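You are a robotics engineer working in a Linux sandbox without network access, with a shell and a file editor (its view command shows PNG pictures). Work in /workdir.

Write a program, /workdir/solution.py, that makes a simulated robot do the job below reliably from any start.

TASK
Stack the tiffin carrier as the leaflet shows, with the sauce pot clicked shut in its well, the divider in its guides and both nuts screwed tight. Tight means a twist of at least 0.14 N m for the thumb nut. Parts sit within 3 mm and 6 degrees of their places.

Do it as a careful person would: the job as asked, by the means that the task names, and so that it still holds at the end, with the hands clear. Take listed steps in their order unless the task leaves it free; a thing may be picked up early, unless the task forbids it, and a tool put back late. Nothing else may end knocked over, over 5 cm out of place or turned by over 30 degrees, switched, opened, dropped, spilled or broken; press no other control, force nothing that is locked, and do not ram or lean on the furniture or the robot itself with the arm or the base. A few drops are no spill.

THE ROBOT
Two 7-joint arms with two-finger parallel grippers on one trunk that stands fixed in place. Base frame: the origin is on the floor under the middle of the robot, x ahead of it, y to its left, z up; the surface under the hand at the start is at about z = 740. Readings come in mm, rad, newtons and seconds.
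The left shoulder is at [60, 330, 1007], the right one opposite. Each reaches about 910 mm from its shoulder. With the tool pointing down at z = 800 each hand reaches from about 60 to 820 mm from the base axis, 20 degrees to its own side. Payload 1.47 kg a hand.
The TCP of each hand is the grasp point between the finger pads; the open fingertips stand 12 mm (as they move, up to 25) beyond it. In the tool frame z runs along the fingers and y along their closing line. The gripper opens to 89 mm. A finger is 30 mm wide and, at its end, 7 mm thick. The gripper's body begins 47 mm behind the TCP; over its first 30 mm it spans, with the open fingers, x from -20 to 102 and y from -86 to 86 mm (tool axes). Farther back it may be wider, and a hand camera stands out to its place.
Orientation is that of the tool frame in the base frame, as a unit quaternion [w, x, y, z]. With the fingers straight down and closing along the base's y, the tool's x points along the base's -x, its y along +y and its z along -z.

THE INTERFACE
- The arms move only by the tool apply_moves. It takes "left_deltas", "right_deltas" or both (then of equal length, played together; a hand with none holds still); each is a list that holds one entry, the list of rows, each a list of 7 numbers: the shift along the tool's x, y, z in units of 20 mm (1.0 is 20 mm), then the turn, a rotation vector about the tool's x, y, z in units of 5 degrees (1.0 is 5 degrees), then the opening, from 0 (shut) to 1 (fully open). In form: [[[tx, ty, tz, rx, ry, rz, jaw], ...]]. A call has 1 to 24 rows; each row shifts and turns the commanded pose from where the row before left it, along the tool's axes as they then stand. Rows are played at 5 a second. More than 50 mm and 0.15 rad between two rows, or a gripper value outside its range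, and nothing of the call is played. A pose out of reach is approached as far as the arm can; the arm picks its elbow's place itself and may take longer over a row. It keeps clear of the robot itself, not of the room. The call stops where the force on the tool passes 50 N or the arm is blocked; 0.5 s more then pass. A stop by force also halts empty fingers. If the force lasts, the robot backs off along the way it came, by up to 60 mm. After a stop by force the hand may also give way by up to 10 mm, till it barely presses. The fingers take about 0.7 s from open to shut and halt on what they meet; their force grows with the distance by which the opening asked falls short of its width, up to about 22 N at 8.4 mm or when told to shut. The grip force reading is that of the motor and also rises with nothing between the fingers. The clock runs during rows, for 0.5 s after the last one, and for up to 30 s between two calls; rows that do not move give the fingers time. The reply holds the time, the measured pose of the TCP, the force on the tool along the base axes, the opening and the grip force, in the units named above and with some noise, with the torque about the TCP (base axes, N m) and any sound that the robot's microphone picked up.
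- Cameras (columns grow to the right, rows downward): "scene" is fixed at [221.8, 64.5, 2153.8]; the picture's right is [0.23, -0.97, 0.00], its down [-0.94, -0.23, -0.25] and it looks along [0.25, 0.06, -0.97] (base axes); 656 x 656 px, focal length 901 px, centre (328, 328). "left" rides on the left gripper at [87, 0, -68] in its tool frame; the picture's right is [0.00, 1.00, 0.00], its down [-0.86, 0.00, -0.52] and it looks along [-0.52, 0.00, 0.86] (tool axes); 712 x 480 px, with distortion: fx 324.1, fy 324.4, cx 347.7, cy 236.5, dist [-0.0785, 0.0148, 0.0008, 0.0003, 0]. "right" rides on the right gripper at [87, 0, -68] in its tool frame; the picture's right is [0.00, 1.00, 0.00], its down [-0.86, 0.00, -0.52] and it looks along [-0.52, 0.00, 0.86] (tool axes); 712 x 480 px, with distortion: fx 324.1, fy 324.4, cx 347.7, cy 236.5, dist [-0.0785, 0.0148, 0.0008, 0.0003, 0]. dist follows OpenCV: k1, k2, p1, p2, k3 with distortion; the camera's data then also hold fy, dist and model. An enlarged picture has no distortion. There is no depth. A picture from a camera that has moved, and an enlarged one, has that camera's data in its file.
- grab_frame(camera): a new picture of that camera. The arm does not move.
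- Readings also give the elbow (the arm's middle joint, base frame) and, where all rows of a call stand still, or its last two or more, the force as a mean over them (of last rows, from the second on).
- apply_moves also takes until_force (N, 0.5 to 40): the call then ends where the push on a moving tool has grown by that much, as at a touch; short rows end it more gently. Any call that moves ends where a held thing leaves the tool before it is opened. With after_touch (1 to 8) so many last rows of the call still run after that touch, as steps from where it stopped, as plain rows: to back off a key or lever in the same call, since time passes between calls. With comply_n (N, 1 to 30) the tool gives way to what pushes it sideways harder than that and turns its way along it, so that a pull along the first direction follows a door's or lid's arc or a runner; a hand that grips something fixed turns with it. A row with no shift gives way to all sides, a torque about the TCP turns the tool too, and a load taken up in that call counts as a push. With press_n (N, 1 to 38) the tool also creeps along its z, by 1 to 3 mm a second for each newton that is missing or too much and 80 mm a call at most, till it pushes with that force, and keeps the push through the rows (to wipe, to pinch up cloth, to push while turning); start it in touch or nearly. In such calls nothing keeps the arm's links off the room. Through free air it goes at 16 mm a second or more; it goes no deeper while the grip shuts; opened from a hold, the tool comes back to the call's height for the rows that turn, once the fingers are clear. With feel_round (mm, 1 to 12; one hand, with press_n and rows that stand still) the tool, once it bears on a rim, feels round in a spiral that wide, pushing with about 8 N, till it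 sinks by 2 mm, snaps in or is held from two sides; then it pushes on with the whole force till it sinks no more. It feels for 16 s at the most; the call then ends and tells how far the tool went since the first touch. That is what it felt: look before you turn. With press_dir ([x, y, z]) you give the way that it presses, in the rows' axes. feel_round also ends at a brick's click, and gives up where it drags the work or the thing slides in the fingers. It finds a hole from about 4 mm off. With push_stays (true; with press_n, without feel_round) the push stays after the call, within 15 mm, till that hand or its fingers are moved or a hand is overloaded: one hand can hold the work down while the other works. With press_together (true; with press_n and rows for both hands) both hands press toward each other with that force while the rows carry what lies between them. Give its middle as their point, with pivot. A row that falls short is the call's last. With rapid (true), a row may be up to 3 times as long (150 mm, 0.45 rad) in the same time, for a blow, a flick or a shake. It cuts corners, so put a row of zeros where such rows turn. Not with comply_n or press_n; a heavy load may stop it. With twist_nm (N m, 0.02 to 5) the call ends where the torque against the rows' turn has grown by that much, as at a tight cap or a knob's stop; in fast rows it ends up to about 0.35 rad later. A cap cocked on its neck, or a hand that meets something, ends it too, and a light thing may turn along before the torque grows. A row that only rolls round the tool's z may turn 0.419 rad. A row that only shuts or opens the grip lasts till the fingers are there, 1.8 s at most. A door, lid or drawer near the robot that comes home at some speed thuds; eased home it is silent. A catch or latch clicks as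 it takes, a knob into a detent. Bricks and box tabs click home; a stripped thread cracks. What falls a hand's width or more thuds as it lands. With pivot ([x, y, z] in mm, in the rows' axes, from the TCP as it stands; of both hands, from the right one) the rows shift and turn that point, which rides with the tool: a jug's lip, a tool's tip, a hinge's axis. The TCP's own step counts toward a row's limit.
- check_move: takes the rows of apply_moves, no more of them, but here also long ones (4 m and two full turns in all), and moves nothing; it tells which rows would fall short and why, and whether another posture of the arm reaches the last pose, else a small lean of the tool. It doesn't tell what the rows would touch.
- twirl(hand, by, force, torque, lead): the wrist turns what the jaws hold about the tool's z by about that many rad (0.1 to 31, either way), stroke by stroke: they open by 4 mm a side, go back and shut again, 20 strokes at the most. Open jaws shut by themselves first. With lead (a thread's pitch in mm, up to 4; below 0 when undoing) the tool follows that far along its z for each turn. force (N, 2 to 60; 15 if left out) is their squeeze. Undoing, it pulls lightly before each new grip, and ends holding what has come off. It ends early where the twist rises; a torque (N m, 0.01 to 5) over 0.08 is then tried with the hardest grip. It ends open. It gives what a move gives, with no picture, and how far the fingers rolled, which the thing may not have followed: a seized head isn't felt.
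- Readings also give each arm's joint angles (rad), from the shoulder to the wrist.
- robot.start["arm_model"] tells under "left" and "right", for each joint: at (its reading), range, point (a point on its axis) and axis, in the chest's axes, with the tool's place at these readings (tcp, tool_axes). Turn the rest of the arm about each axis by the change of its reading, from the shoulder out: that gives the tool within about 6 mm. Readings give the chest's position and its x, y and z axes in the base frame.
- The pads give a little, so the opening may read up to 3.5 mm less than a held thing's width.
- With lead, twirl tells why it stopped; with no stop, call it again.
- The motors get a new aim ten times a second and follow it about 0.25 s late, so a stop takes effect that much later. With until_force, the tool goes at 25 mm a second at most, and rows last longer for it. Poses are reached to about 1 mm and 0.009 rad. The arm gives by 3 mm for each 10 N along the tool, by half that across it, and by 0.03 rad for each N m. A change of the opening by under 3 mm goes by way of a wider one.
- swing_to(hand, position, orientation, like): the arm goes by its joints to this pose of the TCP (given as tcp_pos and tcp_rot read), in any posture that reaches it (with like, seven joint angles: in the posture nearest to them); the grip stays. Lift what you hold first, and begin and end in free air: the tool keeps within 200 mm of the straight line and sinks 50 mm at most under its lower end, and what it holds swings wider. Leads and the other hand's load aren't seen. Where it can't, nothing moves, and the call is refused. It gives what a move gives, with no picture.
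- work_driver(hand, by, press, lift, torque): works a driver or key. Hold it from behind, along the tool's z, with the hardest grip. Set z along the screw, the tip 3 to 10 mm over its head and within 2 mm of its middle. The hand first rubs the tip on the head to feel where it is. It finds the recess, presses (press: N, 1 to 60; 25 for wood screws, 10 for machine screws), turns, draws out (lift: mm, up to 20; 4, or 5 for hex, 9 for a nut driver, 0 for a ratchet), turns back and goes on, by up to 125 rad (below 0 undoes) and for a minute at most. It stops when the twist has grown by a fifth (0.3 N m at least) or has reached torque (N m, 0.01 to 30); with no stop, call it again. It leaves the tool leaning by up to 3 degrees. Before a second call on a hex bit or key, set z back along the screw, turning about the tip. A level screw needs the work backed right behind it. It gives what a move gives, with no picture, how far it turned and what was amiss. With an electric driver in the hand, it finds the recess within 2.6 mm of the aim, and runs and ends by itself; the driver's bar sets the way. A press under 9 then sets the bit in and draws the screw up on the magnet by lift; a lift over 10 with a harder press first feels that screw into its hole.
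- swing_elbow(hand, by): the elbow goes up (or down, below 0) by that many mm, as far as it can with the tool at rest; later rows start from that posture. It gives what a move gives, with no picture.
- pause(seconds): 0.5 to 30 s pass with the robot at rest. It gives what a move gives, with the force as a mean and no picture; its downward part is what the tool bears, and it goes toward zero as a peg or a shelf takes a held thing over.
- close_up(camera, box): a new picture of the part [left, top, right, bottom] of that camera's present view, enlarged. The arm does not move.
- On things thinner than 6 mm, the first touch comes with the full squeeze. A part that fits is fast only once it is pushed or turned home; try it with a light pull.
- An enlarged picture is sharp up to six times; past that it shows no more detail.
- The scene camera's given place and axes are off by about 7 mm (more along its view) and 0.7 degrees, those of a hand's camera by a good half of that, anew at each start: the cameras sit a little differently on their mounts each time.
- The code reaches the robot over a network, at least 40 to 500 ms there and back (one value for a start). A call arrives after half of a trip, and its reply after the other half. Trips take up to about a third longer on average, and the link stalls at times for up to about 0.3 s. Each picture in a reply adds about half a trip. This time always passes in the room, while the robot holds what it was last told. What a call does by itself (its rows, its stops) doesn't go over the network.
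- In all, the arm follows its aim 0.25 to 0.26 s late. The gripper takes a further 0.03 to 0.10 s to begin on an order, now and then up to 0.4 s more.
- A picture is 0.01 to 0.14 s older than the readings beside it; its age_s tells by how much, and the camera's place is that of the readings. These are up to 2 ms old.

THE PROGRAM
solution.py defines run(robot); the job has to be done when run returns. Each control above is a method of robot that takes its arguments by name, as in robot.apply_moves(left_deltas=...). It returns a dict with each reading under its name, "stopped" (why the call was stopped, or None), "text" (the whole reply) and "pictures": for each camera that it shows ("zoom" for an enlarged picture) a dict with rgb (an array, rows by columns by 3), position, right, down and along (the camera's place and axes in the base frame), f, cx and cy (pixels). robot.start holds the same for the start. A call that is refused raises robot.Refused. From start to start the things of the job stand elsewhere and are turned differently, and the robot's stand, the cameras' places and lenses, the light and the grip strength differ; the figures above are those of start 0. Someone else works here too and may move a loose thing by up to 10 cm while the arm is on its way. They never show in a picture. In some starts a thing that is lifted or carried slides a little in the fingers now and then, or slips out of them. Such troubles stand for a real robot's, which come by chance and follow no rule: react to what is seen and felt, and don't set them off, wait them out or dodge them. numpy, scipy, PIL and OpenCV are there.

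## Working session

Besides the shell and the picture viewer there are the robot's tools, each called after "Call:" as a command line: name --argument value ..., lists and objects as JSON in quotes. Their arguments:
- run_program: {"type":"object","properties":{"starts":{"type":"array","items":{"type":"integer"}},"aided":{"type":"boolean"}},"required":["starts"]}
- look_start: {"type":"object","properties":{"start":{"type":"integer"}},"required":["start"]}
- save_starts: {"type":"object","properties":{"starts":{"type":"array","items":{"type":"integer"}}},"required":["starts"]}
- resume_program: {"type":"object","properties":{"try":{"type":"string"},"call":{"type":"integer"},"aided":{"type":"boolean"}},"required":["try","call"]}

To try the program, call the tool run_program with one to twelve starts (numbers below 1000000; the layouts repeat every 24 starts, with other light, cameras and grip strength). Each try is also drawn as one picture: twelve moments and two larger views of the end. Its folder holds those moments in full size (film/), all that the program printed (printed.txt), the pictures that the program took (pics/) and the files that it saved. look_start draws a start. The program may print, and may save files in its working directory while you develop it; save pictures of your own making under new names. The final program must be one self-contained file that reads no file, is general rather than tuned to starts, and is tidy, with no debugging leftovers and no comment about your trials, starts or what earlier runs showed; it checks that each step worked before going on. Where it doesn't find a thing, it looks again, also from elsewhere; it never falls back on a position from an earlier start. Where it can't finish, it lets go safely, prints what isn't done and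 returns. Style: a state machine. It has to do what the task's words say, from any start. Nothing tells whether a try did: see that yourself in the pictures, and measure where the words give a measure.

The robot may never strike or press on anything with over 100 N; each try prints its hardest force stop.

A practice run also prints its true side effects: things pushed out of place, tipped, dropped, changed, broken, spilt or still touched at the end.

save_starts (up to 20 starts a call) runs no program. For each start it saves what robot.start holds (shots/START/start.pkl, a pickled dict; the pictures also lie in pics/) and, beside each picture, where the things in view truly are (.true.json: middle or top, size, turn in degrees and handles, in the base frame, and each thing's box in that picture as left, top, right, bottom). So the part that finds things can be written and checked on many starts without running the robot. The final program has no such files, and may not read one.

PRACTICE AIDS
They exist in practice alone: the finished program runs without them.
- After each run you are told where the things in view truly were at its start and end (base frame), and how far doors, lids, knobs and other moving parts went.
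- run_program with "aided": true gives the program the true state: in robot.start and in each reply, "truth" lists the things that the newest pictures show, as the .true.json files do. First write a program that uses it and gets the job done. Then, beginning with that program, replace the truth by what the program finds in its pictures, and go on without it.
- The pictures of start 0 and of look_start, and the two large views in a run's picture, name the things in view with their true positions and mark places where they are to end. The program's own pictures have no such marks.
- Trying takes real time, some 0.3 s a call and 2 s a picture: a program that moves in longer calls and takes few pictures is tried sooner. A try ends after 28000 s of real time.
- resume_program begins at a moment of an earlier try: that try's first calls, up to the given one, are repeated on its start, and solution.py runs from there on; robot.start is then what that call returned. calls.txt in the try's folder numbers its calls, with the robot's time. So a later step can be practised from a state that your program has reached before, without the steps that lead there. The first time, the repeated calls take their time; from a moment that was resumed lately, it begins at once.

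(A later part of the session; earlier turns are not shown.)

View /workdir/dev/o.png

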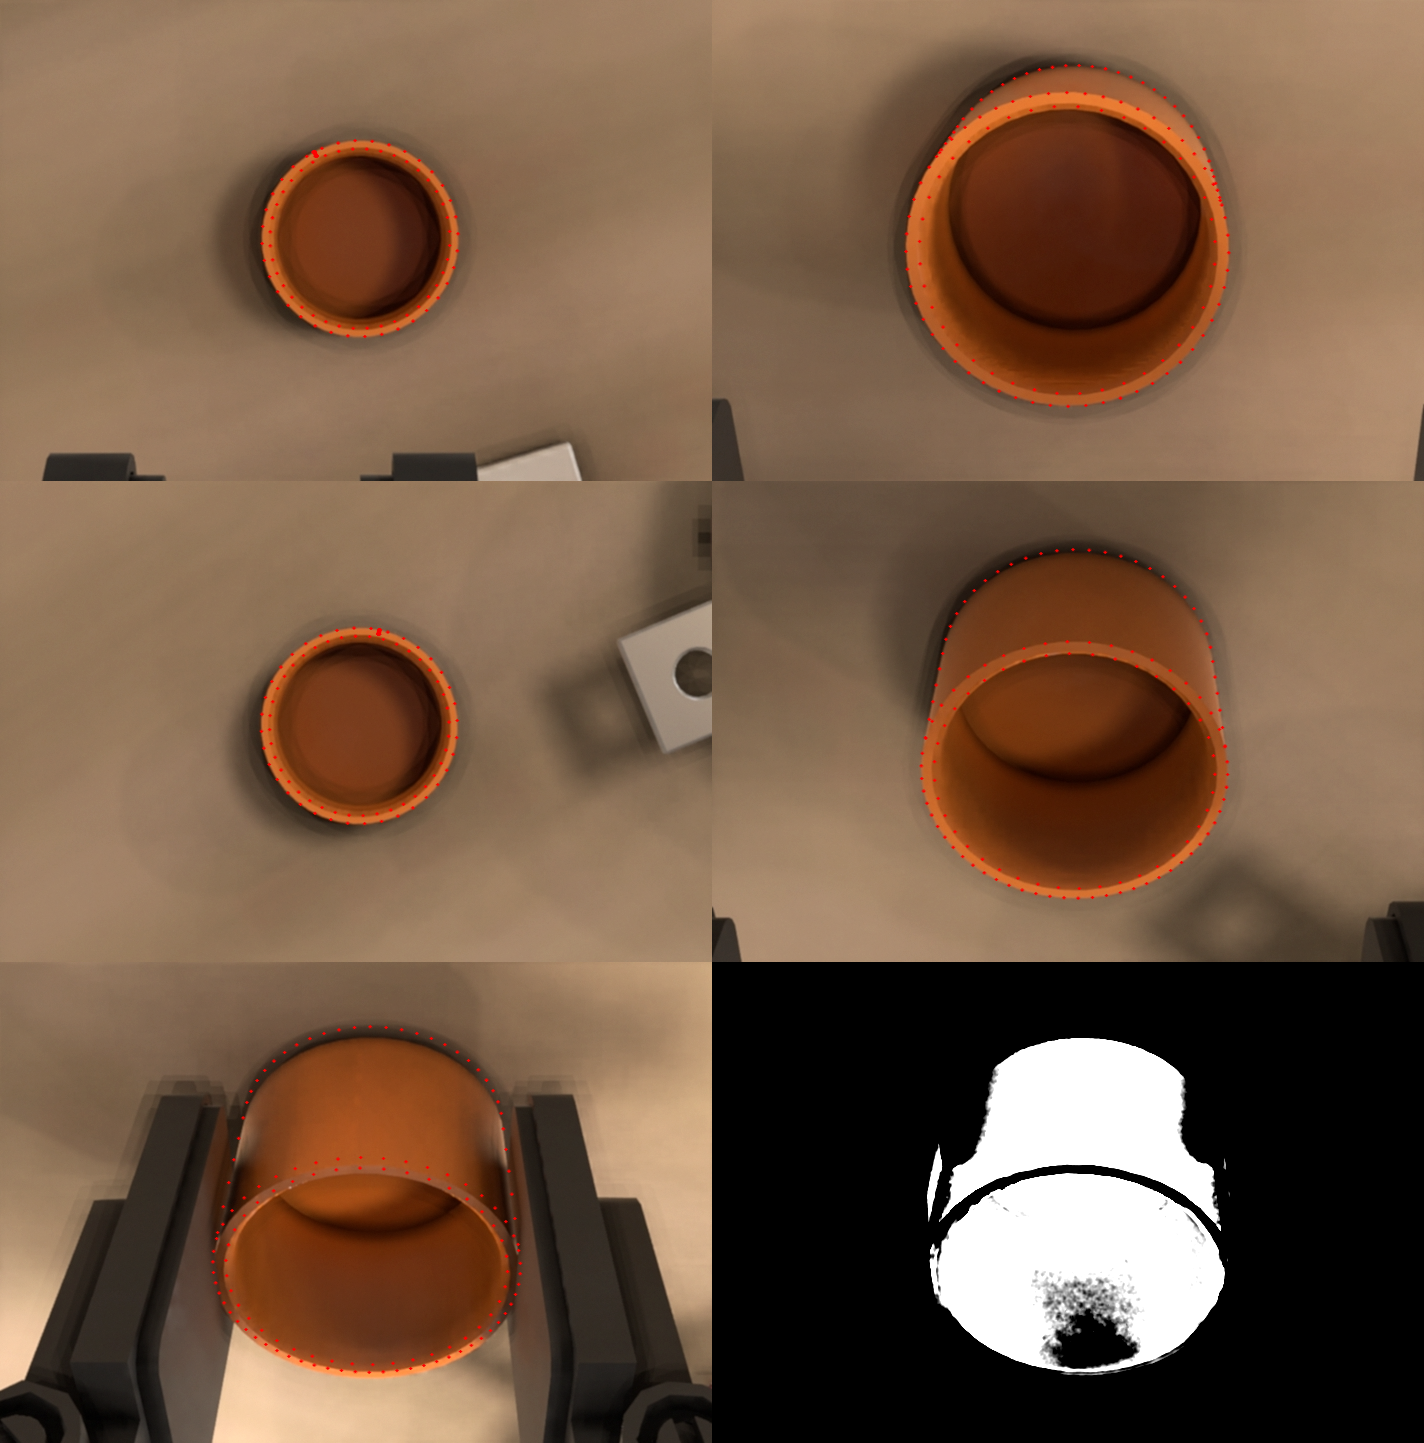

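```bash
cd /workdir; ls; wc -l src/*.py dev/*.py; cat build.py; cat src/a_base.py src/b_parts.py
```

```text
build.py
dev
pics
runs
shots
solution.py
src
start0
summ.py
    99 src/a_base.py
   240 src/b_parts.py
   392 src/c_vision.py
   120 src/d_room.py
   314 src/e_arm.py
   406 src/f_job.py
    34 dev/col.py
    97 dev/harness.py
    14 dev/ld.py
   100 dev/lib0.py
     6 dev/m2.py
     8 dev/m3.py
    30 dev/m4.py
    19 dev/m5.py
    17 dev/m6.py
    10 dev/m7.py
    13 dev/m8.py
    76 dev/meas.py
    32 dev/ov.py
    20 dev/reach.py
     7 dev/runs.py
    13 dev/sh.py
    18 dev/tcal.py
    27 dev/tcal2.py
    32 dev/tdet.py
    13 dev/tik.py
    17 dev/v1.py
    19 dev/v2.py
    14 dev/v3.py
    15 dev/v4.py
    12 dev/x1.py
    13 dev/x2.py
  2247 total
"""build.py final | build.py [resume=PATH] [stop=EXPR] [exp=FILE] [pics=0] [save=0]"""
import sys,glob
src=''.join(open(f).read() for f in sorted(glob.glob('/workdir/src/*.py')))
o=dict(a.split('=',1) for a in sys.argv[1:] if '=' in a)
if 'final' not in sys.argv:
    src+='\n'+open('/workdir/dev/ov.py').read()+f"\nRESUME={o.get('resume')!r}\nPICTURES={o.get('pics',1)}\nSAVE={o.get('save',1)}\nSTOP={'lambda job: '+o['stop'] if 'stop' in o else None}\nEXPERIMENT=None\n"
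    src+=open('/workdir/dev/harness.py').read()
    if 'exp' in o: src+='\n'+open(o['exp']).read()
compile(src,'solution.py','exec'); open('/workdir/solution.py','w').write(src)
"""Stack the tiffin carrier in the leaflet's order and screw its two nuts tight.

Lengths are in mm and angles in rad. A pose is a 4 x 4 matrix. A part's own frame has its origin
in the middle of its underside, z up, and x along its ears or its length.
"""
import itertools
from dataclasses import dataclass, field
from enum import Enum, auto

import cv2
import numpy as np
from scipy import ndimage
from scipy.spatial.transform import Rotation

TABLE_Z = 740.0
WORK_X = (280.0, 1000.0)
WORK_Y = (-380.0, 620.0)
X_AXIS, Y_AXIS, Z_AXIS = np.eye(3)
DEG = np.pi / 180


class Trouble(Exception):
    """A step did not go as it should; the message says what was seen or felt."""


# ------------------------------------------------------------------------------------ geometry

def unit(v):
    return v / np.maximum(np.linalg.norm(v, axis=-1, keepdims=True), 1e-12)


def wrap(angle, period=2 * np.pi):
    return (angle + period / 2) % period - period / 2


def turn(rotvec):
    return cv2.Rodrigues(np.asarray(rotvec, float))[0]


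def rotvec_of(rotation):
    return Rotation.from_matrix(rotation[:3, :3]).as_rotvec()


def pose(position=(0, 0, 0), rotation=None):
    matrix = np.eye(4)
    matrix[:3, 3] = position
    if rotation is not None:
        matrix[:3, :3] = rotation
    return matrix


def level_pose(position, yaw=0.0):
    return pose(position, turn(Z_AXIS * yaw))


def inverse(matrix):
    return pose(-matrix[:3, :3].T @ matrix[:3, 3], matrix[:3, :3].T)


def moved(matrix, points):
    return np.asarray(points) @ matrix[:3, :3].T + matrix[:3, 3]


def shifted(matrix, shift):
    return pose(matrix[:3, 3] + shift, matrix[:3, :3])


def raised(matrix, height):
    return shifted(matrix, Z_AXIS * height)


def yaw_of(matrix):
    return np.arctan2(matrix[1, 0], matrix[0, 0])


def tilt_of(matrix):
    return np.arccos(np.clip(matrix[2, 2], -1, 1))


def between(start, end, share):
    rotation = start[:3, :3] @ turn(share * rotvec_of(inverse(start) @ end))
    return pose(start[:3, 3] + share * (end[:3, 3] - start[:3, 3]), rotation)


def ring(radius, z, count=24, first=0.0, last=2 * np.pi):
    angles = first + (np.arange(count) + 0.5) / count * (last - first)
    return np.stack([radius * np.cos(angles), radius * np.sin(angles), np.full(count, float(z))], 1)


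def tool_down(heading, lean=0.0, towards=0.0):
    """Fingers down, camera side at `heading`, the tips leaning out by `lean` at azimuth `towards`."""
    axis = np.array([np.sin(towards), -np.cos(towards), 0.0])
    return turn(axis * lean) @ turn(Z_AXIS * heading) @ np.diag([1.0, -1.0, -1.0])


def tip_reach(opening):
    """How far the fingertips stand beyond the TCP; they swing on 55 mm links."""
    return np.sqrt(55.0 ** 2 - (opening / 2 - 8.6) ** 2) - 29.7


# --------------------------------------------------------------------------------------- parts

POST_X, POST_RADIUS, POST_TOP = 69.0, 3.0, 184.0
PLATE_TOP = 8.0
TIN_HEIGHT, TIN_INSIDE, TIN_OUTSIDE, EAR_TOP = 45.0, 54.0, 56.3, 40.0
TIN_PITCH, TIN_FLOOR = 42.0, 4.0
HOLE_RADIUS = 4.25
BAR_TOP = 3.5


@dataclass
class Edge:
    """Points on a visible edge, its direction, the way off the part, and the part's colour there."""
    points: np.ndarray
    along: np.ndarray
    outward: np.ndarray
    colour: str


def arc(radius, z, colour, count=40, span=(0.0, 2 * np.pi), x=0.0, hollow=False):
    points = ring(radius, z, count, *span)
    outward = unit(points * [1, 1, 0])
    return Edge(points + X_AXIS * x, np.cross(Z_AXIS, outward), -outward if hollow else outward, colour)


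def segment(start, end, outward, colour, count=8):
    start, end = np.array(start, float), np.array(end, float)
    points = start + (np.arange(count)[:, None] + 0.5) / count * (end - start)
    return Edge(points, np.tile(unit(end - start), (count, 1)),
                np.tile(np.array(outward, float), (count, 1)), colour)


def facing(eye, radius, x=0.0):
    """The span of angles of an upright cylinder's side that the eye sees."""
    middle = np.arctan2(eye[1], eye[0] - x)
    half = np.arccos(min(1.0, radius / max(np.hypot(eye[0] - x, eye[1]), 1e-6)))
    return middle - half, middle + half


def flanks(eye, radius, bottom, top, colour, count, x=0.0):
    sides = [np.array([np.cos(a), np.sin(a), 0.0]) for a in facing(eye, radius, x)]
    return [segment(side * radius + [x, 0, bottom], side * radius + [x, 0, top], side, colour, count)
            for side in sides]


def cylinder(eye, radius, bottom, top, colour):
    first, last = facing(eye, radius)
    edges = [arc(radius, top, colour, 36, (last, first + 2 * np.pi))]
    if last - first > 0.3:
        edges.append(arc(radius, bottom, colour, 24, (first, last)))
    if np.hypot(eye[0], eye[1]) > 0.4 * eye[2] + radius:
        edges += flanks(eye, radius, bottom, top, colour, 4)
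    return edges


def lug(side, start, end, half_width, z, holed=True):
    """A flat steel end that reaches along x, with the post's hole in it."""
    edges = [segment([side * end, 1 - half_width, z], [side * end, half_width - 1, z],
                     X_AXIS * side, 'steel')]
    edges += [segment([side * start, y * half_width, z], [side * (end - 1), y * half_width, z],
                      Y_AXIS * y, 'steel') for y in (-1, 1)]
    if holed:
        edges.append(arc(HOLE_RADIUS, z, 'steel', 18, x=side * POST_X, hollow=True))
    return edges


def post_edges(eye, lowest):
    edges = []
    for x in (-POST_X, POST_X):
        edges += flanks(eye, POST_RADIUS, lowest, POST_TOP - 3, 'any', 16, x)
        edges.append(arc(2, POST_TOP, 'any', 16, x=x))
    return edges


def frame_edges(eye):
    edges = [arc(60, 6.7, 'steel', 30, (a + 0.3, a + np.pi - 0.3)) for a in (0, np.pi)]
    for side in (-1, 1):
        edges += lug(side, 62, 81, 13, 6, holed=False)
    return edges + post_edges(eye, 30)


def tin_edges(eye):
    edges = [arc(TIN_INSIDE, TIN_HEIGHT, 'cream', 80)]
    for side in (-1, 1):
        edges += lug(side, 61, 80, 11, EAR_TOP)
    return edges


def pot_edges(eye):
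    return cylinder(eye, 18, 0, 25, 'orange') + [arc(16, 25, 'any', 30)]


def stopper_edges(eye):
    return cylinder(eye, 18, 6.3, 14.1, 'blue') + [arc(17.5, 14.6, 'any', 14, facing(eye, 24))]


def nut_edges(eye):
    return cylinder(eye, 12.5, 7, 17, 'gold') + [arc(3.35, 17, 'any', 14),
                                                 arc(12.5, 17, 'any', 14, facing(eye, 18))]


def lid_edges(eye):
    first, last = facing(eye, 56)
    return cylinder(eye, 16.8, 6, 23.7, 'navy') + [arc(56, 6, 'cream', 70)]


def handle_edges(eye):
    edges = []
    for side in (-1, 1):
        edges += lug(side, 42, 81, 12, BAR_TOP)
        z = 41.5 if side * eye[1] < 9 else 29.5
        edges.append(segment([-28, side * 9, z], [28, side * 9, z], Y_AXIS * side, 'wood', 10))
    return edges


def divider_edges(eye):
    """The outline of a plate; its lower edge, which stands in a slot, is left out."""
    edges = []
    for side in (-1, 1):
        if side * eye[1] < 1.5:
            edges.append(segment([-47, side * 1.5, 34], [47, side * 1.5, 34], Y_AXIS * side, 'red', 24))
        else:
            edges += [segment([end * 37, side * 1.5, 0], [end * 47, side * 1.5, 0], -Z_AXIS, 'red', 4)
                      for end in (-1, 1)]
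        if side * eye[0] < 49:
            edges.append(segment([side * 49, -1, 33.5], [side * 49, 1, 33.5], X_AXIS * side, 'red', 4))
        else:
            edges.append(segment([side * 49, -1, 0.5], [side * 49, 1, 0.5], X_AXIS * side, 'red', 4))
        for face in (-1, 1):
            end_seen, face_seen = side * eye[0] > 49, face * eye[1] > 1.5
            if end_seen != face_seen:
                edges.append(segment([side * 49, face * 1.5, 3], [side * 49, face * 1.5, 31],
                                     Y_AXIS * face if end_seen else X_AXIS * side, 'red'))
    return edges


@dataclass(frozen=True)
class Grip:
    """How to take a part: its width there, the fingertips' height, and spots as (x, y, heading)."""
    width: float
    tips: float
    spots: tuple
    margin: float = 9.0

    def tools(self, lean=0.0):
        """The tool's poses in the part's frame, the tips leaning out to the camera's side."""
        for x, y, heading in self.spots:
            rotation = tool_down(heading, lean, heading)
            ahead = min(9, 25 * np.sin(lean)) * np.cos(lean)
            tips = [x + ahead * np.cos(heading), y + ahead * np.sin(heading), self.tips + 15 * np.sin(lean)]
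            yield pose(tips - rotation[:, 2] * tip_reach(self.width), rotation)


def by_rim(*angles):
    spots = [(55 * np.cos(a), 55 * np.sin(a), a + side) for a in np.radians([*angles, *np.add(angles, 180)])
             for side in (-np.pi / 2, np.pi / 2)]
    return Grip(4.0, 24.0, tuple(spots))


def all_round(width, tips):
    return Grip(width, tips, tuple((0, 0, heading) for heading in np.arange(24) * 15 * DEG))


def across(width, tips, heading=0.0):
    return Grip(width, tips, ((0, 0, heading), (0, 0, heading + np.pi)))


@dataclass(frozen=True)
class Kind:
    """What is known of a part: its look, its bulk as upright cylinders (x, radius, top), its grips."""
    name: str
    colour: str
    edges: object
    bulk: tuple
    grips: tuple = ()
    round: bool = False

    @property
    def radius(self):
        return max(abs(x) + radius for x, radius, _ in self.bulk)

    @property
    def height(self):
        return max(top for _, _, top in self.bulk)

    @property
    def outline(self):
        return np.vstack([ring(radius, z, 12) + X_AXIS * x for x, radius, top in self.bulk for z in (0, top)])


TIN_BULK = ((0, 57, 45), (-POST_X, 15, 40), (POST_X, 15, 40))
FRAME = Kind('frame', 'steel', frame_edges, ((0, 60, 8), (-POST_X, 16, 6), (POST_X, 16, 6),
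                                             (-POST_X, 3, POST_TOP), (POST_X, 3, POST_TOP)))
GREEN_TIN = Kind('green tin', 'green', tin_edges, TIN_BULK, (by_rim(90),))
YELLOW_TIN = Kind('yellow tin', 'gold', tin_edges, TIN_BULK, (by_rim(60, 120),))
PINK_TIN = Kind('pink tin', 'pink', tin_edges, TIN_BULK, (by_rim(90),))
POT = Kind('sauce pot', 'orange', pot_edges, ((0, 18, 25),), (all_round(36, 10),), True)
STOPPER = Kind('stopper', 'blue', stopper_edges, ((0, 18, 15),), (all_round(36, 7.3),), True)
DIVIDER = Kind('divider', 'red', divider_edges, tuple((x, 6, 34) for x in range(-44, 45, 11)), (across(3, 17),))
LID = Kind('lid', 'navy', lid_edges, ((0, 56, 6), (0, 17, 24)), (all_round(33.6, 9),), True)
HANDLE = Kind('handle', 'wood', handle_edges,
              tuple((x, 14, 43 if abs(x) < 30 else 4) for x in range(-69, 70, 23)),
              (across(18, 24), across(68, 18, np.pi / 2)))
NUT = Kind('nut', 'gold', nut_edges, ((0, 12.5, 17),), (all_round(25, 7),), True)
TINS = (GREEN_TIN, YELLOW_TIN, PINK_TIN)


@dataclass(frozen=True)
class Step:
    """One step of the leaflet: the part, what it goes onto, and its seat in the frame's axes.

    `entry` is how far over its seat the part first meets what guides it there.
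    """
    kind: Kind
    onto: Kind
    z: float
    entry: float
    x: float = 0.0
    yaw: float = 0.0


def tin_step(kind, level):
    z = PLATE_TOP + level * TIN_PITCH
    return Step(kind, FRAME, z, POST_TOP - z - EAR_TOP + 2.5)


LID_Z = PLATE_TOP + 3 * TIN_PITCH
HANDLE_Z = LID_Z + 24
STEPS = (
    tin_step(GREEN_TIN, 0),
    Step(POT, GREEN_TIN, PLATE_TOP + TIN_FLOOR, 7),
    Step(STOPPER, POT, PLATE_TOP + TIN_FLOOR + 25 - 6.3, 6.3),
    tin_step(YELLOW_TIN, 1),
    Step(DIVIDER, YELLOW_TIN, PLATE_TOP + TIN_PITCH + TIN_FLOOR, 36, yaw=np.pi / 2),
    tin_step(PINK_TIN, 2),
    Step(LID, PINK_TIN, LID_Z, 3),
    Step(HANDLE, FRAME, HANDLE_Z, POST_TOP - HANDLE_Z),
    *(Step(NUT, FRAME, HANDLE_Z + BAR_TOP, POST_TOP - HANDLE_Z - BAR_TOP, x) for x in (-POST_X, POST_X)),
)
```

```bash
cd /workdir; cat src/c_vision.py
```

```text
# -------------------------------------------------------------------------------------- vision

# Colours as (hue, hue tolerance, least and most saturation) in log(R/G), log(B/G) from neutral.
COLOURS = {
    'table': (-53, 22, 0.125, 0.28), 'steel': (0, 360, -1, 0.105), 'cream': (0, 360, -1, 0.125),
    'wood': (-42, 11, 0.36, 0.72), 'orange': (-54, 11, 0.76, 9), 'gold': (-79, 12, 0.55, 9),
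    'red': (-10, 13, 0.62, 9), 'pink': (4, 20, 0.27, 0.66), 'green': (-146, 20, 0.27, 9),
    'blue': (134, 22, 0.42, 9), 'navy': (128, 28, 0.16, 0.42),
}
TABLE_TINT = np.array([0.115, -0.155])


def log_tint(rgb):
    logs = np.log(rgb + 4.0)
    return np.stack([logs[..., 0] - logs[..., 1], logs[..., 2] - logs[..., 1]], -1)


def grid_points(x_range, y_range, z, cell):
    xs, ys = np.arange(*x_range, cell), np.arange(*y_range, cell)
    return np.stack([*np.meshgrid(xs, ys, indexing='ij'), np.full((len(xs), len(ys)), float(z))], -1)


def gripper_boxes(opening):
    """What a hand camera sees of its own gripper, as ranges along the tool's axes."""
    half, tip = opening / 2, tip_reach(opening)
    boxes = [((-22, 22), (-54, 54), (-50, -44))]
    for side in (-1, 1):
        boxes += [((-16, 16), (side * (half - 0.5), side * (half + 14)), (tip - 40, tip + 1)),
                  ((-14, 14), (side * (half / 2), side * (half + 32)), (-46, tip - 37))]
    return boxes


class View:
    """A picture, with the place of its camera and of the fingers that may hide things in it."""

    def __init__(self, shot, camera, scale=1.0, neutral=(0.0, 0.0), tool=None, opening=0.0):
        self.rgb = cv2.GaussianBlur(np.asarray(shot['rgb'], np.float32), (0, 0), 0.9)
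        self.size = np.array(self.rgb.shape[1::-1])
        self.camera, self.scale, self.neutral = camera, scale, np.array(neutral)
        self.focal = np.array([shot['f'], shot.get('fy', shot['f'])])
        self.centre = np.array([shot['cx'], shot['cy']]) - 0.5
        self.dist = np.array(shot['dist'], float) if 'dist' in shot else np.zeros(5)
        self.tool = tool
        self.mask = np.zeros(self.rgb.shape[:2], np.uint8)
        for box in gripper_boxes(opening) if tool is not None else ():
            self.hide(moved(tool, list(itertools.product(*box))))

    @property
    def eye(self):
        return self.camera[:3, 3]

    def depth(self, points):
        return (points - self.eye) @ self.camera[:3, 2]

    def project(self, points):
        local = (points - self.eye) @ self.camera[:3, :3]
        flat = local[..., :2] / np.maximum(local[..., 2:], 1e-3)
        r2 = np.minimum((flat ** 2).sum(-1, keepdims=True), 4.0)
        return self.centre + self.focal * self.scale * flat * (1 + self.dist[0] * r2 + self.dist[1] * r2 ** 2)

    def inside(self, pixels, margin=0):
        return ((pixels >= margin) & (pixels <= self.size - 1 - margin)).all(-1)

    def hidden(self, pixels):
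        """Which pixels show this camera's own fingers or gripper body."""
        columns, rows = np.clip(np.rint(pixels), 0, self.size - 1).astype(int).T
        return self.mask[rows, columns].T > 0

    def hide(self, points):
        """Count the outline of these points as hidden."""
        corners = np.clip(self.project(points), -3e4, 3e4).astype(np.int32)
        cv2.fillConvexPoly(self.mask, cv2.convexHull(corners), 1)

    def shows(self, points, margin=2):
        pixels = self.project(points)
        return self.inside(pixels, margin) & ~self.hidden(pixels)

    def sample(self, pixels):
        grid = pixels.astype(np.float32).reshape(len(pixels), -1, 2)
        colours = cv2.remap(self.rgb, grid, None, cv2.INTER_LINEAR, borderMode=cv2.BORDER_REPLICATE)
        return colours.reshape(pixels.shape[:-1] + (3,))

    def likeness(self, rgb, colour):
        """How much each of these pixels has the named colour, from 0 to 1."""
        hue, tolerance, least, most = COLOURS[colour]
        tint = log_tint(rgb) - self.neutral
        strength = np.hypot(tint[..., 0], tint[..., 1])
        off = np.abs(wrap(np.arctan2(tint[..., 1], tint[..., 0]) / DEG - hue, 360))
        margins = [(tolerance - off) / 6, (strength - least) / 0.05, (most - strength) / 0.05]
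        return np.clip(0.5 + np.minimum.reduce(margins), 0, 1)

    def share(self, points, colour):
        """The share of these points that have the colour; nan if too few of them show."""
        seen = self.shows(points)
        if seen.sum() < max(3, 0.25 * len(points)):
            return np.nan
        return float(self.likeness(self.sample(self.project(points[seen])), colour).mean())


class Plan:
    """A view redrawn as seen from straight above, true to scale at one height."""

    def __init__(self, view, z, cell=1.5):
        self.view, self.z, self.cell = view, z, cell
        rough = grid_points(WORK_X, WORK_Y, z, 20)
        hits = rough[view.inside(view.project(rough))]
        if not len(hits):
            hits = rough[0, :1]
        self.points = grid_points(*zip(hits.min(0)[:2] - 20, hits.max(0)[:2] + 20), z, cell)
        pixels = view.project(self.points)
        self.seen = view.shows(self.points, 0)
        self.rgb = view.sample(pixels)

    def likeness(self, colour):
        return self.view.likeness(self.rgb, colour).astype(np.float32) * self.seen

    def blobs(self, colour):
        """Each patch of the colour that lies wholly in view, as (middle, yaw, length, width, area)."""
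        labels, count = ndimage.label(self.likeness(colour) > 0.5, np.ones((3, 3)))
        rim = ~ndimage.binary_erosion(self.seen)
        for number, box in enumerate(ndimage.find_objects(labels), 1):
            patch = labels[box] == number
            if patch.sum() * self.cell ** 2 < 80 or (patch & rim[box]).sum() * self.cell > 12:
                continue
            middle, (length, width), angle = cv2.minAreaRect(self.points[box][patch][:, :2].astype(np.float32))
            if width > length:
                length, width, angle = width, length, angle + 90
            yield (np.array([*middle, self.z]), angle * DEG, length + self.cell, width + self.cell,
                   patch.sum() * self.cell ** 2)

    def discs(self, radius):
        """The middles of uncoloured discs of this radius, the clearest first."""
        steps = np.arange(-round((radius + 10) / self.cell), round((radius + 10) / self.cell) + 1)
        distance = np.hypot(*np.meshgrid(steps, steps)) * self.cell
        plain, seen = self.likeness('cream'), self.seen.astype(np.float32)
        shares = []
        for low, high in ((radius - 22, radius - 2), (radius + 2, radius + 9)):
            band = ((distance > low) & (distance < high)).astype(np.float32)
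            total, count = (cv2.filter2D(a, -1, band, borderType=cv2.BORDER_CONSTANT) for a in (plain, seen))
            shares.append(np.where(count > 0.7 * band.sum(), total / np.maximum(count, 1), np.nan))
        score = np.nan_to_num(shares[0] - shares[1])
        peaks = (score > 0.45) & (score == ndimage.maximum_filter(score, int(60 / self.cell)))
        return self.points[peaks][np.argsort(-score[peaks])]


def ear_yaw(view, middle):
    """The direction of the two steel ears round this point, and how plainly they show."""
    patch = np.array([[x, y, 0.0] for x in (-77, -74, -63, 63, 74, 77) for y in (-8, -4, 4, 8)])
    beside = np.array([[x, y, 0.0] for x in (-76, -68, 68, 76) for y in (-18, 18)])
    yaws = np.arange(0, np.pi, 2 * DEG)
    scores = np.array([[view.share(moved(level_pose(middle, yaw), marks), 'cream')
                        for marks in (patch, beside)] for yaw in yaws])
    scores = ndimage.uniform_filter1d(np.nan_to_num(scores[:, 0] - 0.7 * scores[:, 1]), 3, mode='wrap')
    return yaws[scores.argmax()], scores.max()


def tin_colour(view, place):
    """Which tin this is, by the colour of its outside; None if too little of that shows."""
    first, last = facing(moved(inverse(place), view.eye), TIN_OUTSIDE)
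    wall = moved(place, np.vstack([ring(TIN_OUTSIDE, z, 30, first, last) for z in (10, 20, 30)]))
    shares = np.nan_to_num([view.share(wall, kind.colour) for kind in TINS])
    return TINS[shares.argmax()] if shares.max() > 0.15 else None


def neutral_tint(view):
    """The tint that grey things have in this camera, taken from the table's wood."""
    plan = Plan(view, TABLE_Z, 8)
    tints = log_tint(plan.rgb[plan.seen])
    tints = tints[(np.abs(tints - [0.29, -0.29]) < 0.21).all(1)]
    table = np.median(tints, 0)
    return np.median(tints[np.linalg.norm(tints - table, axis=1) < 0.06], 0) - TABLE_TINT


def spot(view, kind, expected=()):
    """Rough poses of all parts of this kind that stand on the table in the view.

    A tin whose colour doesn't show counts only if it stands at one of the expected points.
    """
    found = []
    if kind is FRAME:
        for middle in Plan(view, TABLE_Z + PLATE_TOP).discs(60):
            yaw, score = ear_yaw(view, middle)
            place = level_pose([*middle[:2], TABLE_Z], yaw)
            if score > 0.25 and tin_colour(view, place) is None:
                found.append(place)
    elif kind in TINS:
        for middle in Plan(view, TABLE_Z + TIN_HEIGHT).discs(TIN_INSIDE):
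            yaw, score = ear_yaw(view, middle - Z_AXIS * (TIN_HEIGHT - EAR_TOP))
            place = level_pose([*middle[:2], TABLE_Z], yaw)
            colour = tin_colour(view, place)
            known = any(np.linalg.norm(point[:2] - middle[:2]) < 35 for point in expected)
            if score > 0.25 and (colour is kind or colour is None and known):
                found.append(place)
    else:
        z, lengths, widths, filled = BLOB_SHAPES[kind]
        for middle, yaw, length, width, area in Plan(view, TABLE_Z + z).blobs(kind.colour):
            place = level_pose([*middle[:2], TABLE_Z + (HOLDER_FLOOR if kind is DIVIDER else 0)], yaw)
            if (lengths[0] < length < lengths[1] and widths[0] < width < widths[1]
                    and area > filled * length * width and surroundings_fit(view, kind, place)):
                found.append(place)
    return found


# For parts found by their colour: its height, the range of length and width, and the filled share.
BLOB_SHAPES = {
    POT: (12.5, (30, 70), (27, 46), 0.5), STOPPER: (10, (30, 50), (28, 44), 0.6),
    NUT: (12, (20, 42), (19, 33), 0.6), LID: (15, (27, 58), (24, 42), 0.5),
    HANDLE: (35, (50, 80), (10, 38), 0.55), DIVIDER: (18, (75, 150), (1.5, 55), 0.3),
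}
HOLDER_FLOOR = 4.0


def surroundings_fit(view, kind, place):
    if kind is LID:
        return view.share(moved(place, ring(42, 6)), 'cream') > 0.6
    if kind is HANDLE:
        bar = [[side * x, y, BAR_TOP] for side in (-1, 1) for x in (50, 55, 60) for y in (-5, 0, 5)]
        return view.share(moved(place, bar), 'cream') > 0.3
    around = moved(place, ring(kind.radius + 12, kind.height / 2))
    return view.share(around, kind.colour) < 0.2 and view.share(around, 'table') > 0.3


def edge_points(edges, place, eye):
    return moved(place, np.vstack([edge.points for edge in edges(moved(inverse(place), eye))]))


class Trace:
    """The edge strength that a view shows across each edge point of a model at a guessed pose."""
    STEP = 0.5

    def __init__(self, view, edges, place, reach):
        groups = edges(moved(inverse(place), view.eye))
        points = moved(place, np.vstack([g.points for g in groups]))
        along, outward = (np.vstack([getattr(g, key) for g in groups]) @ place[:3, :3].T
                          for key in ('along', 'outward'))
        colours = np.concatenate([[g.colour] * len(g.points) for g in groups])
        pixels = view.project(points)
        normals = unit(view.project(points + 0.05 * along) - pixels) @ np.array([[0, 1], [-1, 0]])
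        normals *= np.sign(((view.project(points + 0.05 * outward) - pixels) * normals).sum(1))[:, None]
        keep = view.shows(points, 6)
        self.view, self.points, self.pixels, self.normals = view, points[keep], pixels[keep], normals[keep]
        self.per_mm = view.focal[0] / np.maximum(view.depth(self.points), 20)
        self.half = int((reach * self.per_mm.max(initial=1) + 4) / self.STEP)
        self.offsets = np.arange(-self.half, self.half + 1) * self.STEP
        self.strength = np.zeros((0, len(self.offsets)))
        if keep.any():
            self.strength = self._strength(colours[keep])

    def _strength(self, colours):
        lines = self.pixels[:, None] + self.offsets[None, :, None] * self.normals[:, None]
        rgb = self.view.sample(lines)
        slope = np.linalg.norm(ndimage.gaussian_filter1d(rgb, 1.5, axis=1, order=1), axis=2) / self.STEP
        strength = slope / (0.02 * rgb.mean(2) + 1.0)
        for colour in set(colours) - {'any'}:
            rows = colours == colour
            like = self.view.likeness(ndimage.uniform_filter1d(rgb[rows], 3, axis=1), colour)
            weight = (0.25 + 0.75 * np.roll(like, 6, 1)) * (1 - 0.6 * np.roll(like, -6, 1))
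            strength[rows] *= ndimage.gaussian_filter1d(weight, 4, axis=1)
        self.slope = slope
        return strength * self.view.inside(lines, 2)

    def gain(self, twists, origin):
        """Pixels that each point moves across its edge for a unit of each twist about `origin`."""
        speeds = twists[:, None, :3] + np.cross(twists[:, None, 3:], self.points - origin)
        shift = self.view.project(self.points + 1e-3 * speeds) - self.pixels
        return (shift * self.normals).sum(-1).T / 1e-3

    def support(self, shifts, slack):
        """How well the edges show if the points move by each column of `shifts`."""
        width = max(1, int(slack * np.median(self.per_mm) / self.STEP))
        soft = self.strength / (self.strength + 1.5)
        soft = ndimage.uniform_filter1d(ndimage.maximum_filter1d(soft, width, axis=1), width, axis=1)
        index = np.clip(np.rint(shifts / self.STEP).astype(int) + self.half, 0, 2 * self.half)
        return np.take_along_axis(soft, index, 1).sum(0)

    def nearest(self, reach):
        """The offset of the likeliest edge near each point, and whether there is one."""
        spread = np.maximum(reach * self.per_mm, 2.0)[:, None]
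        peaks = (self.slope >= np.roll(self.slope, 1, 1)) & (self.slope >= np.roll(self.slope, -1, 1))
        score = peaks * np.sqrt(self.strength) * np.exp(-(self.offsets / spread) ** 2)
        best = np.clip(score.argmax(1), 1, 2 * self.half - 1)
        left, middle, right = (np.take_along_axis(self.slope, best[:, None] + k, 1)[:, 0] for k in (-1, 0, 1))
        fine = np.clip(0.5 * (left - right) / np.minimum(left - 2 * middle + right, -1e-6), -1, 1)
        return self.offsets[best] + fine * self.STEP, score.max(1) > 0.4


def freedom(axes, shift=(0, 0, 0), rotation=(0, 0, 0)):
    """Twists along and about the given axes, each as large as the pose may be off that way."""
    twists = [np.r_[axes[:3, k] * size, 0, 0, 0] for k, size in enumerate(shift) if size]
    return np.array(twists + [np.r_[0, 0, 0, axes[:3, k] * size] for k, size in enumerate(rotation) if size])


def twisted(place, twist, origin):
    spin = turn(twist[3:])
    return pose(origin + twist[:3] + spin @ (place[:3, 3] - origin), spin @ place[:3, :3])


def search(views, edges, place, twists, origin, reach):
    """The pose on a grid over the given twists at which the model's edges show best."""
    steps = np.linspace(-1, 1, 41 if len(twists) < 3 else 21)
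    grid = np.array(list(itertools.product(steps, repeat=len(twists))))
    support = -0.5 * (grid ** 2).sum(1)
    for view in views:
        trace = Trace(view, edges, place, 1.8 * reach)
        if len(trace.points):
            support += trace.support(trace.gain(twists, origin) @ grid.T, reach * (steps[1] - steps[0]))
    return twisted(place, grid[support.argmax()] @ twists, origin)


def edge_rows(trace, reach):
    """Each point's offset from its edge in pixels, and the weight that it deserves."""
    offsets, found = trace.nearest(reach)
    sigma = np.maximum(0.5, 0.3 * reach * trace.per_mm)
    return offsets, found / (sigma * (1 + (offsets / sigma) ** 2 / 4))


def fit(views, edges, guess, loose, fine=None, origin=None):
    """Fit a model to the views: a search over the twists `loose`, then least squares over `fine`.

    Returns the pose and the share of the model's visible edges that the pictures bear out.
    """
    origin = guess[:3, 3] if origin is None else origin
    fine = loose if fine is None else fine
    reach = np.linalg.norm(loose[:, :3], axis=1).max()
    place = search(views, edges, guess, loose, origin, reach)
    place = search(views, edges, place, 0.3 * loose, origin, 0.3 * reach)
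    total, agree = np.zeros(len(fine)), []
    for reach in (1.2, 0.8, 0.6, 0.4, 0.4):
        rows, wanted, agree = [np.eye(len(fine))], [-total], []
        for trace in (Trace(view, edges, place, 2 * reach) for view in views):
            if len(trace.points):
                offsets, weights = edge_rows(trace, reach)
                rows.append(trace.gain(fine, origin) * weights[:, None])
                wanted.append(offsets * weights)
                agree += list((weights > 0) & (np.abs(offsets) < np.maximum(1.2, 0.35 * trace.per_mm)))
        step = np.linalg.lstsq(np.vstack(rows), np.concatenate(wanted), rcond=None)[0]
        total += step
        place = twisted(place, step @ fine, origin)
    return place, np.sum(agree) / max(len(agree), 30)


def on_table(kind, slack=6.0):
    """The ways in which a rough pose of a part that stands level may be off."""
    return freedom(np.eye(3), (slack, slack, 0), (0, 0, 0 if kind.round else slack / kind.radius))


def adjust_camera(views, edges, places):
    """One adjustment of a camera's mount and focal scale, and of the pose of the part it saw.

    `places` are the part's poses as fitted in each view alone. Returns the common pose and the
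    share of the edges that agree with it; the views take over the new mount and scale.
    """
    mount, scale = inverse(views[0].tool) @ views[0].camera, views[0].scale
    place = level_pose([*np.mean([p[:2, 3] for p in places], 0), TABLE_Z], yaw_of(places[0]))
    of_part = freedom(np.eye(3), (20, 20, 0.3), (0, 0, 0.1))
    traces = [Trace(view, edges, alone, 1.2) for view, alone in zip(views, places)]
    sightings = []
    for trace, alone in zip(traces, places):
        offsets, weights = edge_rows(trace, 0.5)
        sightings.append((moved(inverse(alone), trace.points), trace.pixels + offsets[:, None] * trace.normals,
                          0.15 * weights))
    total = np.zeros(11)
    for _ in range(4):
        rows, wanted, agree = [np.eye(11)], [-total], []
        for view, trace, (points, seen, weights) in zip(views, traces, sightings):
            trace.points = moved(place, points)
            trace.pixels = view.project(trace.points)
            offsets = ((seen - trace.pixels) * trace.normals).sum(1)
            of_camera = freedom(view.camera, (5, 5, 5), (0.01, 0.01, 0.01))
            of_scale = 0.002 * ((trace.pixels - view.centre) * trace.normals).sum(1)
            gains = [trace.gain(of_part, place[:3, 3]), -trace.gain(of_camera, view.eye), of_scale[:, None]]
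            rows.append(np.hstack(gains) * weights[:, None])
            wanted.append(offsets * weights)
            agree += list(np.abs(offsets) < 0.5 * trace.per_mm)
        step = np.linalg.lstsq(np.vstack(rows), np.concatenate(wanted), rcond=None)[0]
        total += step
        place = twisted(place, step[:4] @ of_part, place[:3, 3])
        mount = mount @ pose(5 * step[4:7], turn(0.01 * step[7:10]))
        scale += 0.002 * step[10]
        for view in views:
            view.camera, view.scale = view.tool @ mount, scale
    return place, np.mean(agree)


def calibrate(views, tin):
    """Correct the views' camera from how they show a tin; returns the share of edges that agree."""
    for slack in (12, 4, 2, 1):
        fine = freedom(np.eye(3), (slack, slack, slack / 2), (0, 0, 0.01 * slack))
        places = [fit([view], tin_edges, tin, on_table(PINK_TIN, slack), fine)[0] for view in views]
        tin, agreement = adjust_camera(views, tin_edges, places)
    return agreement
```

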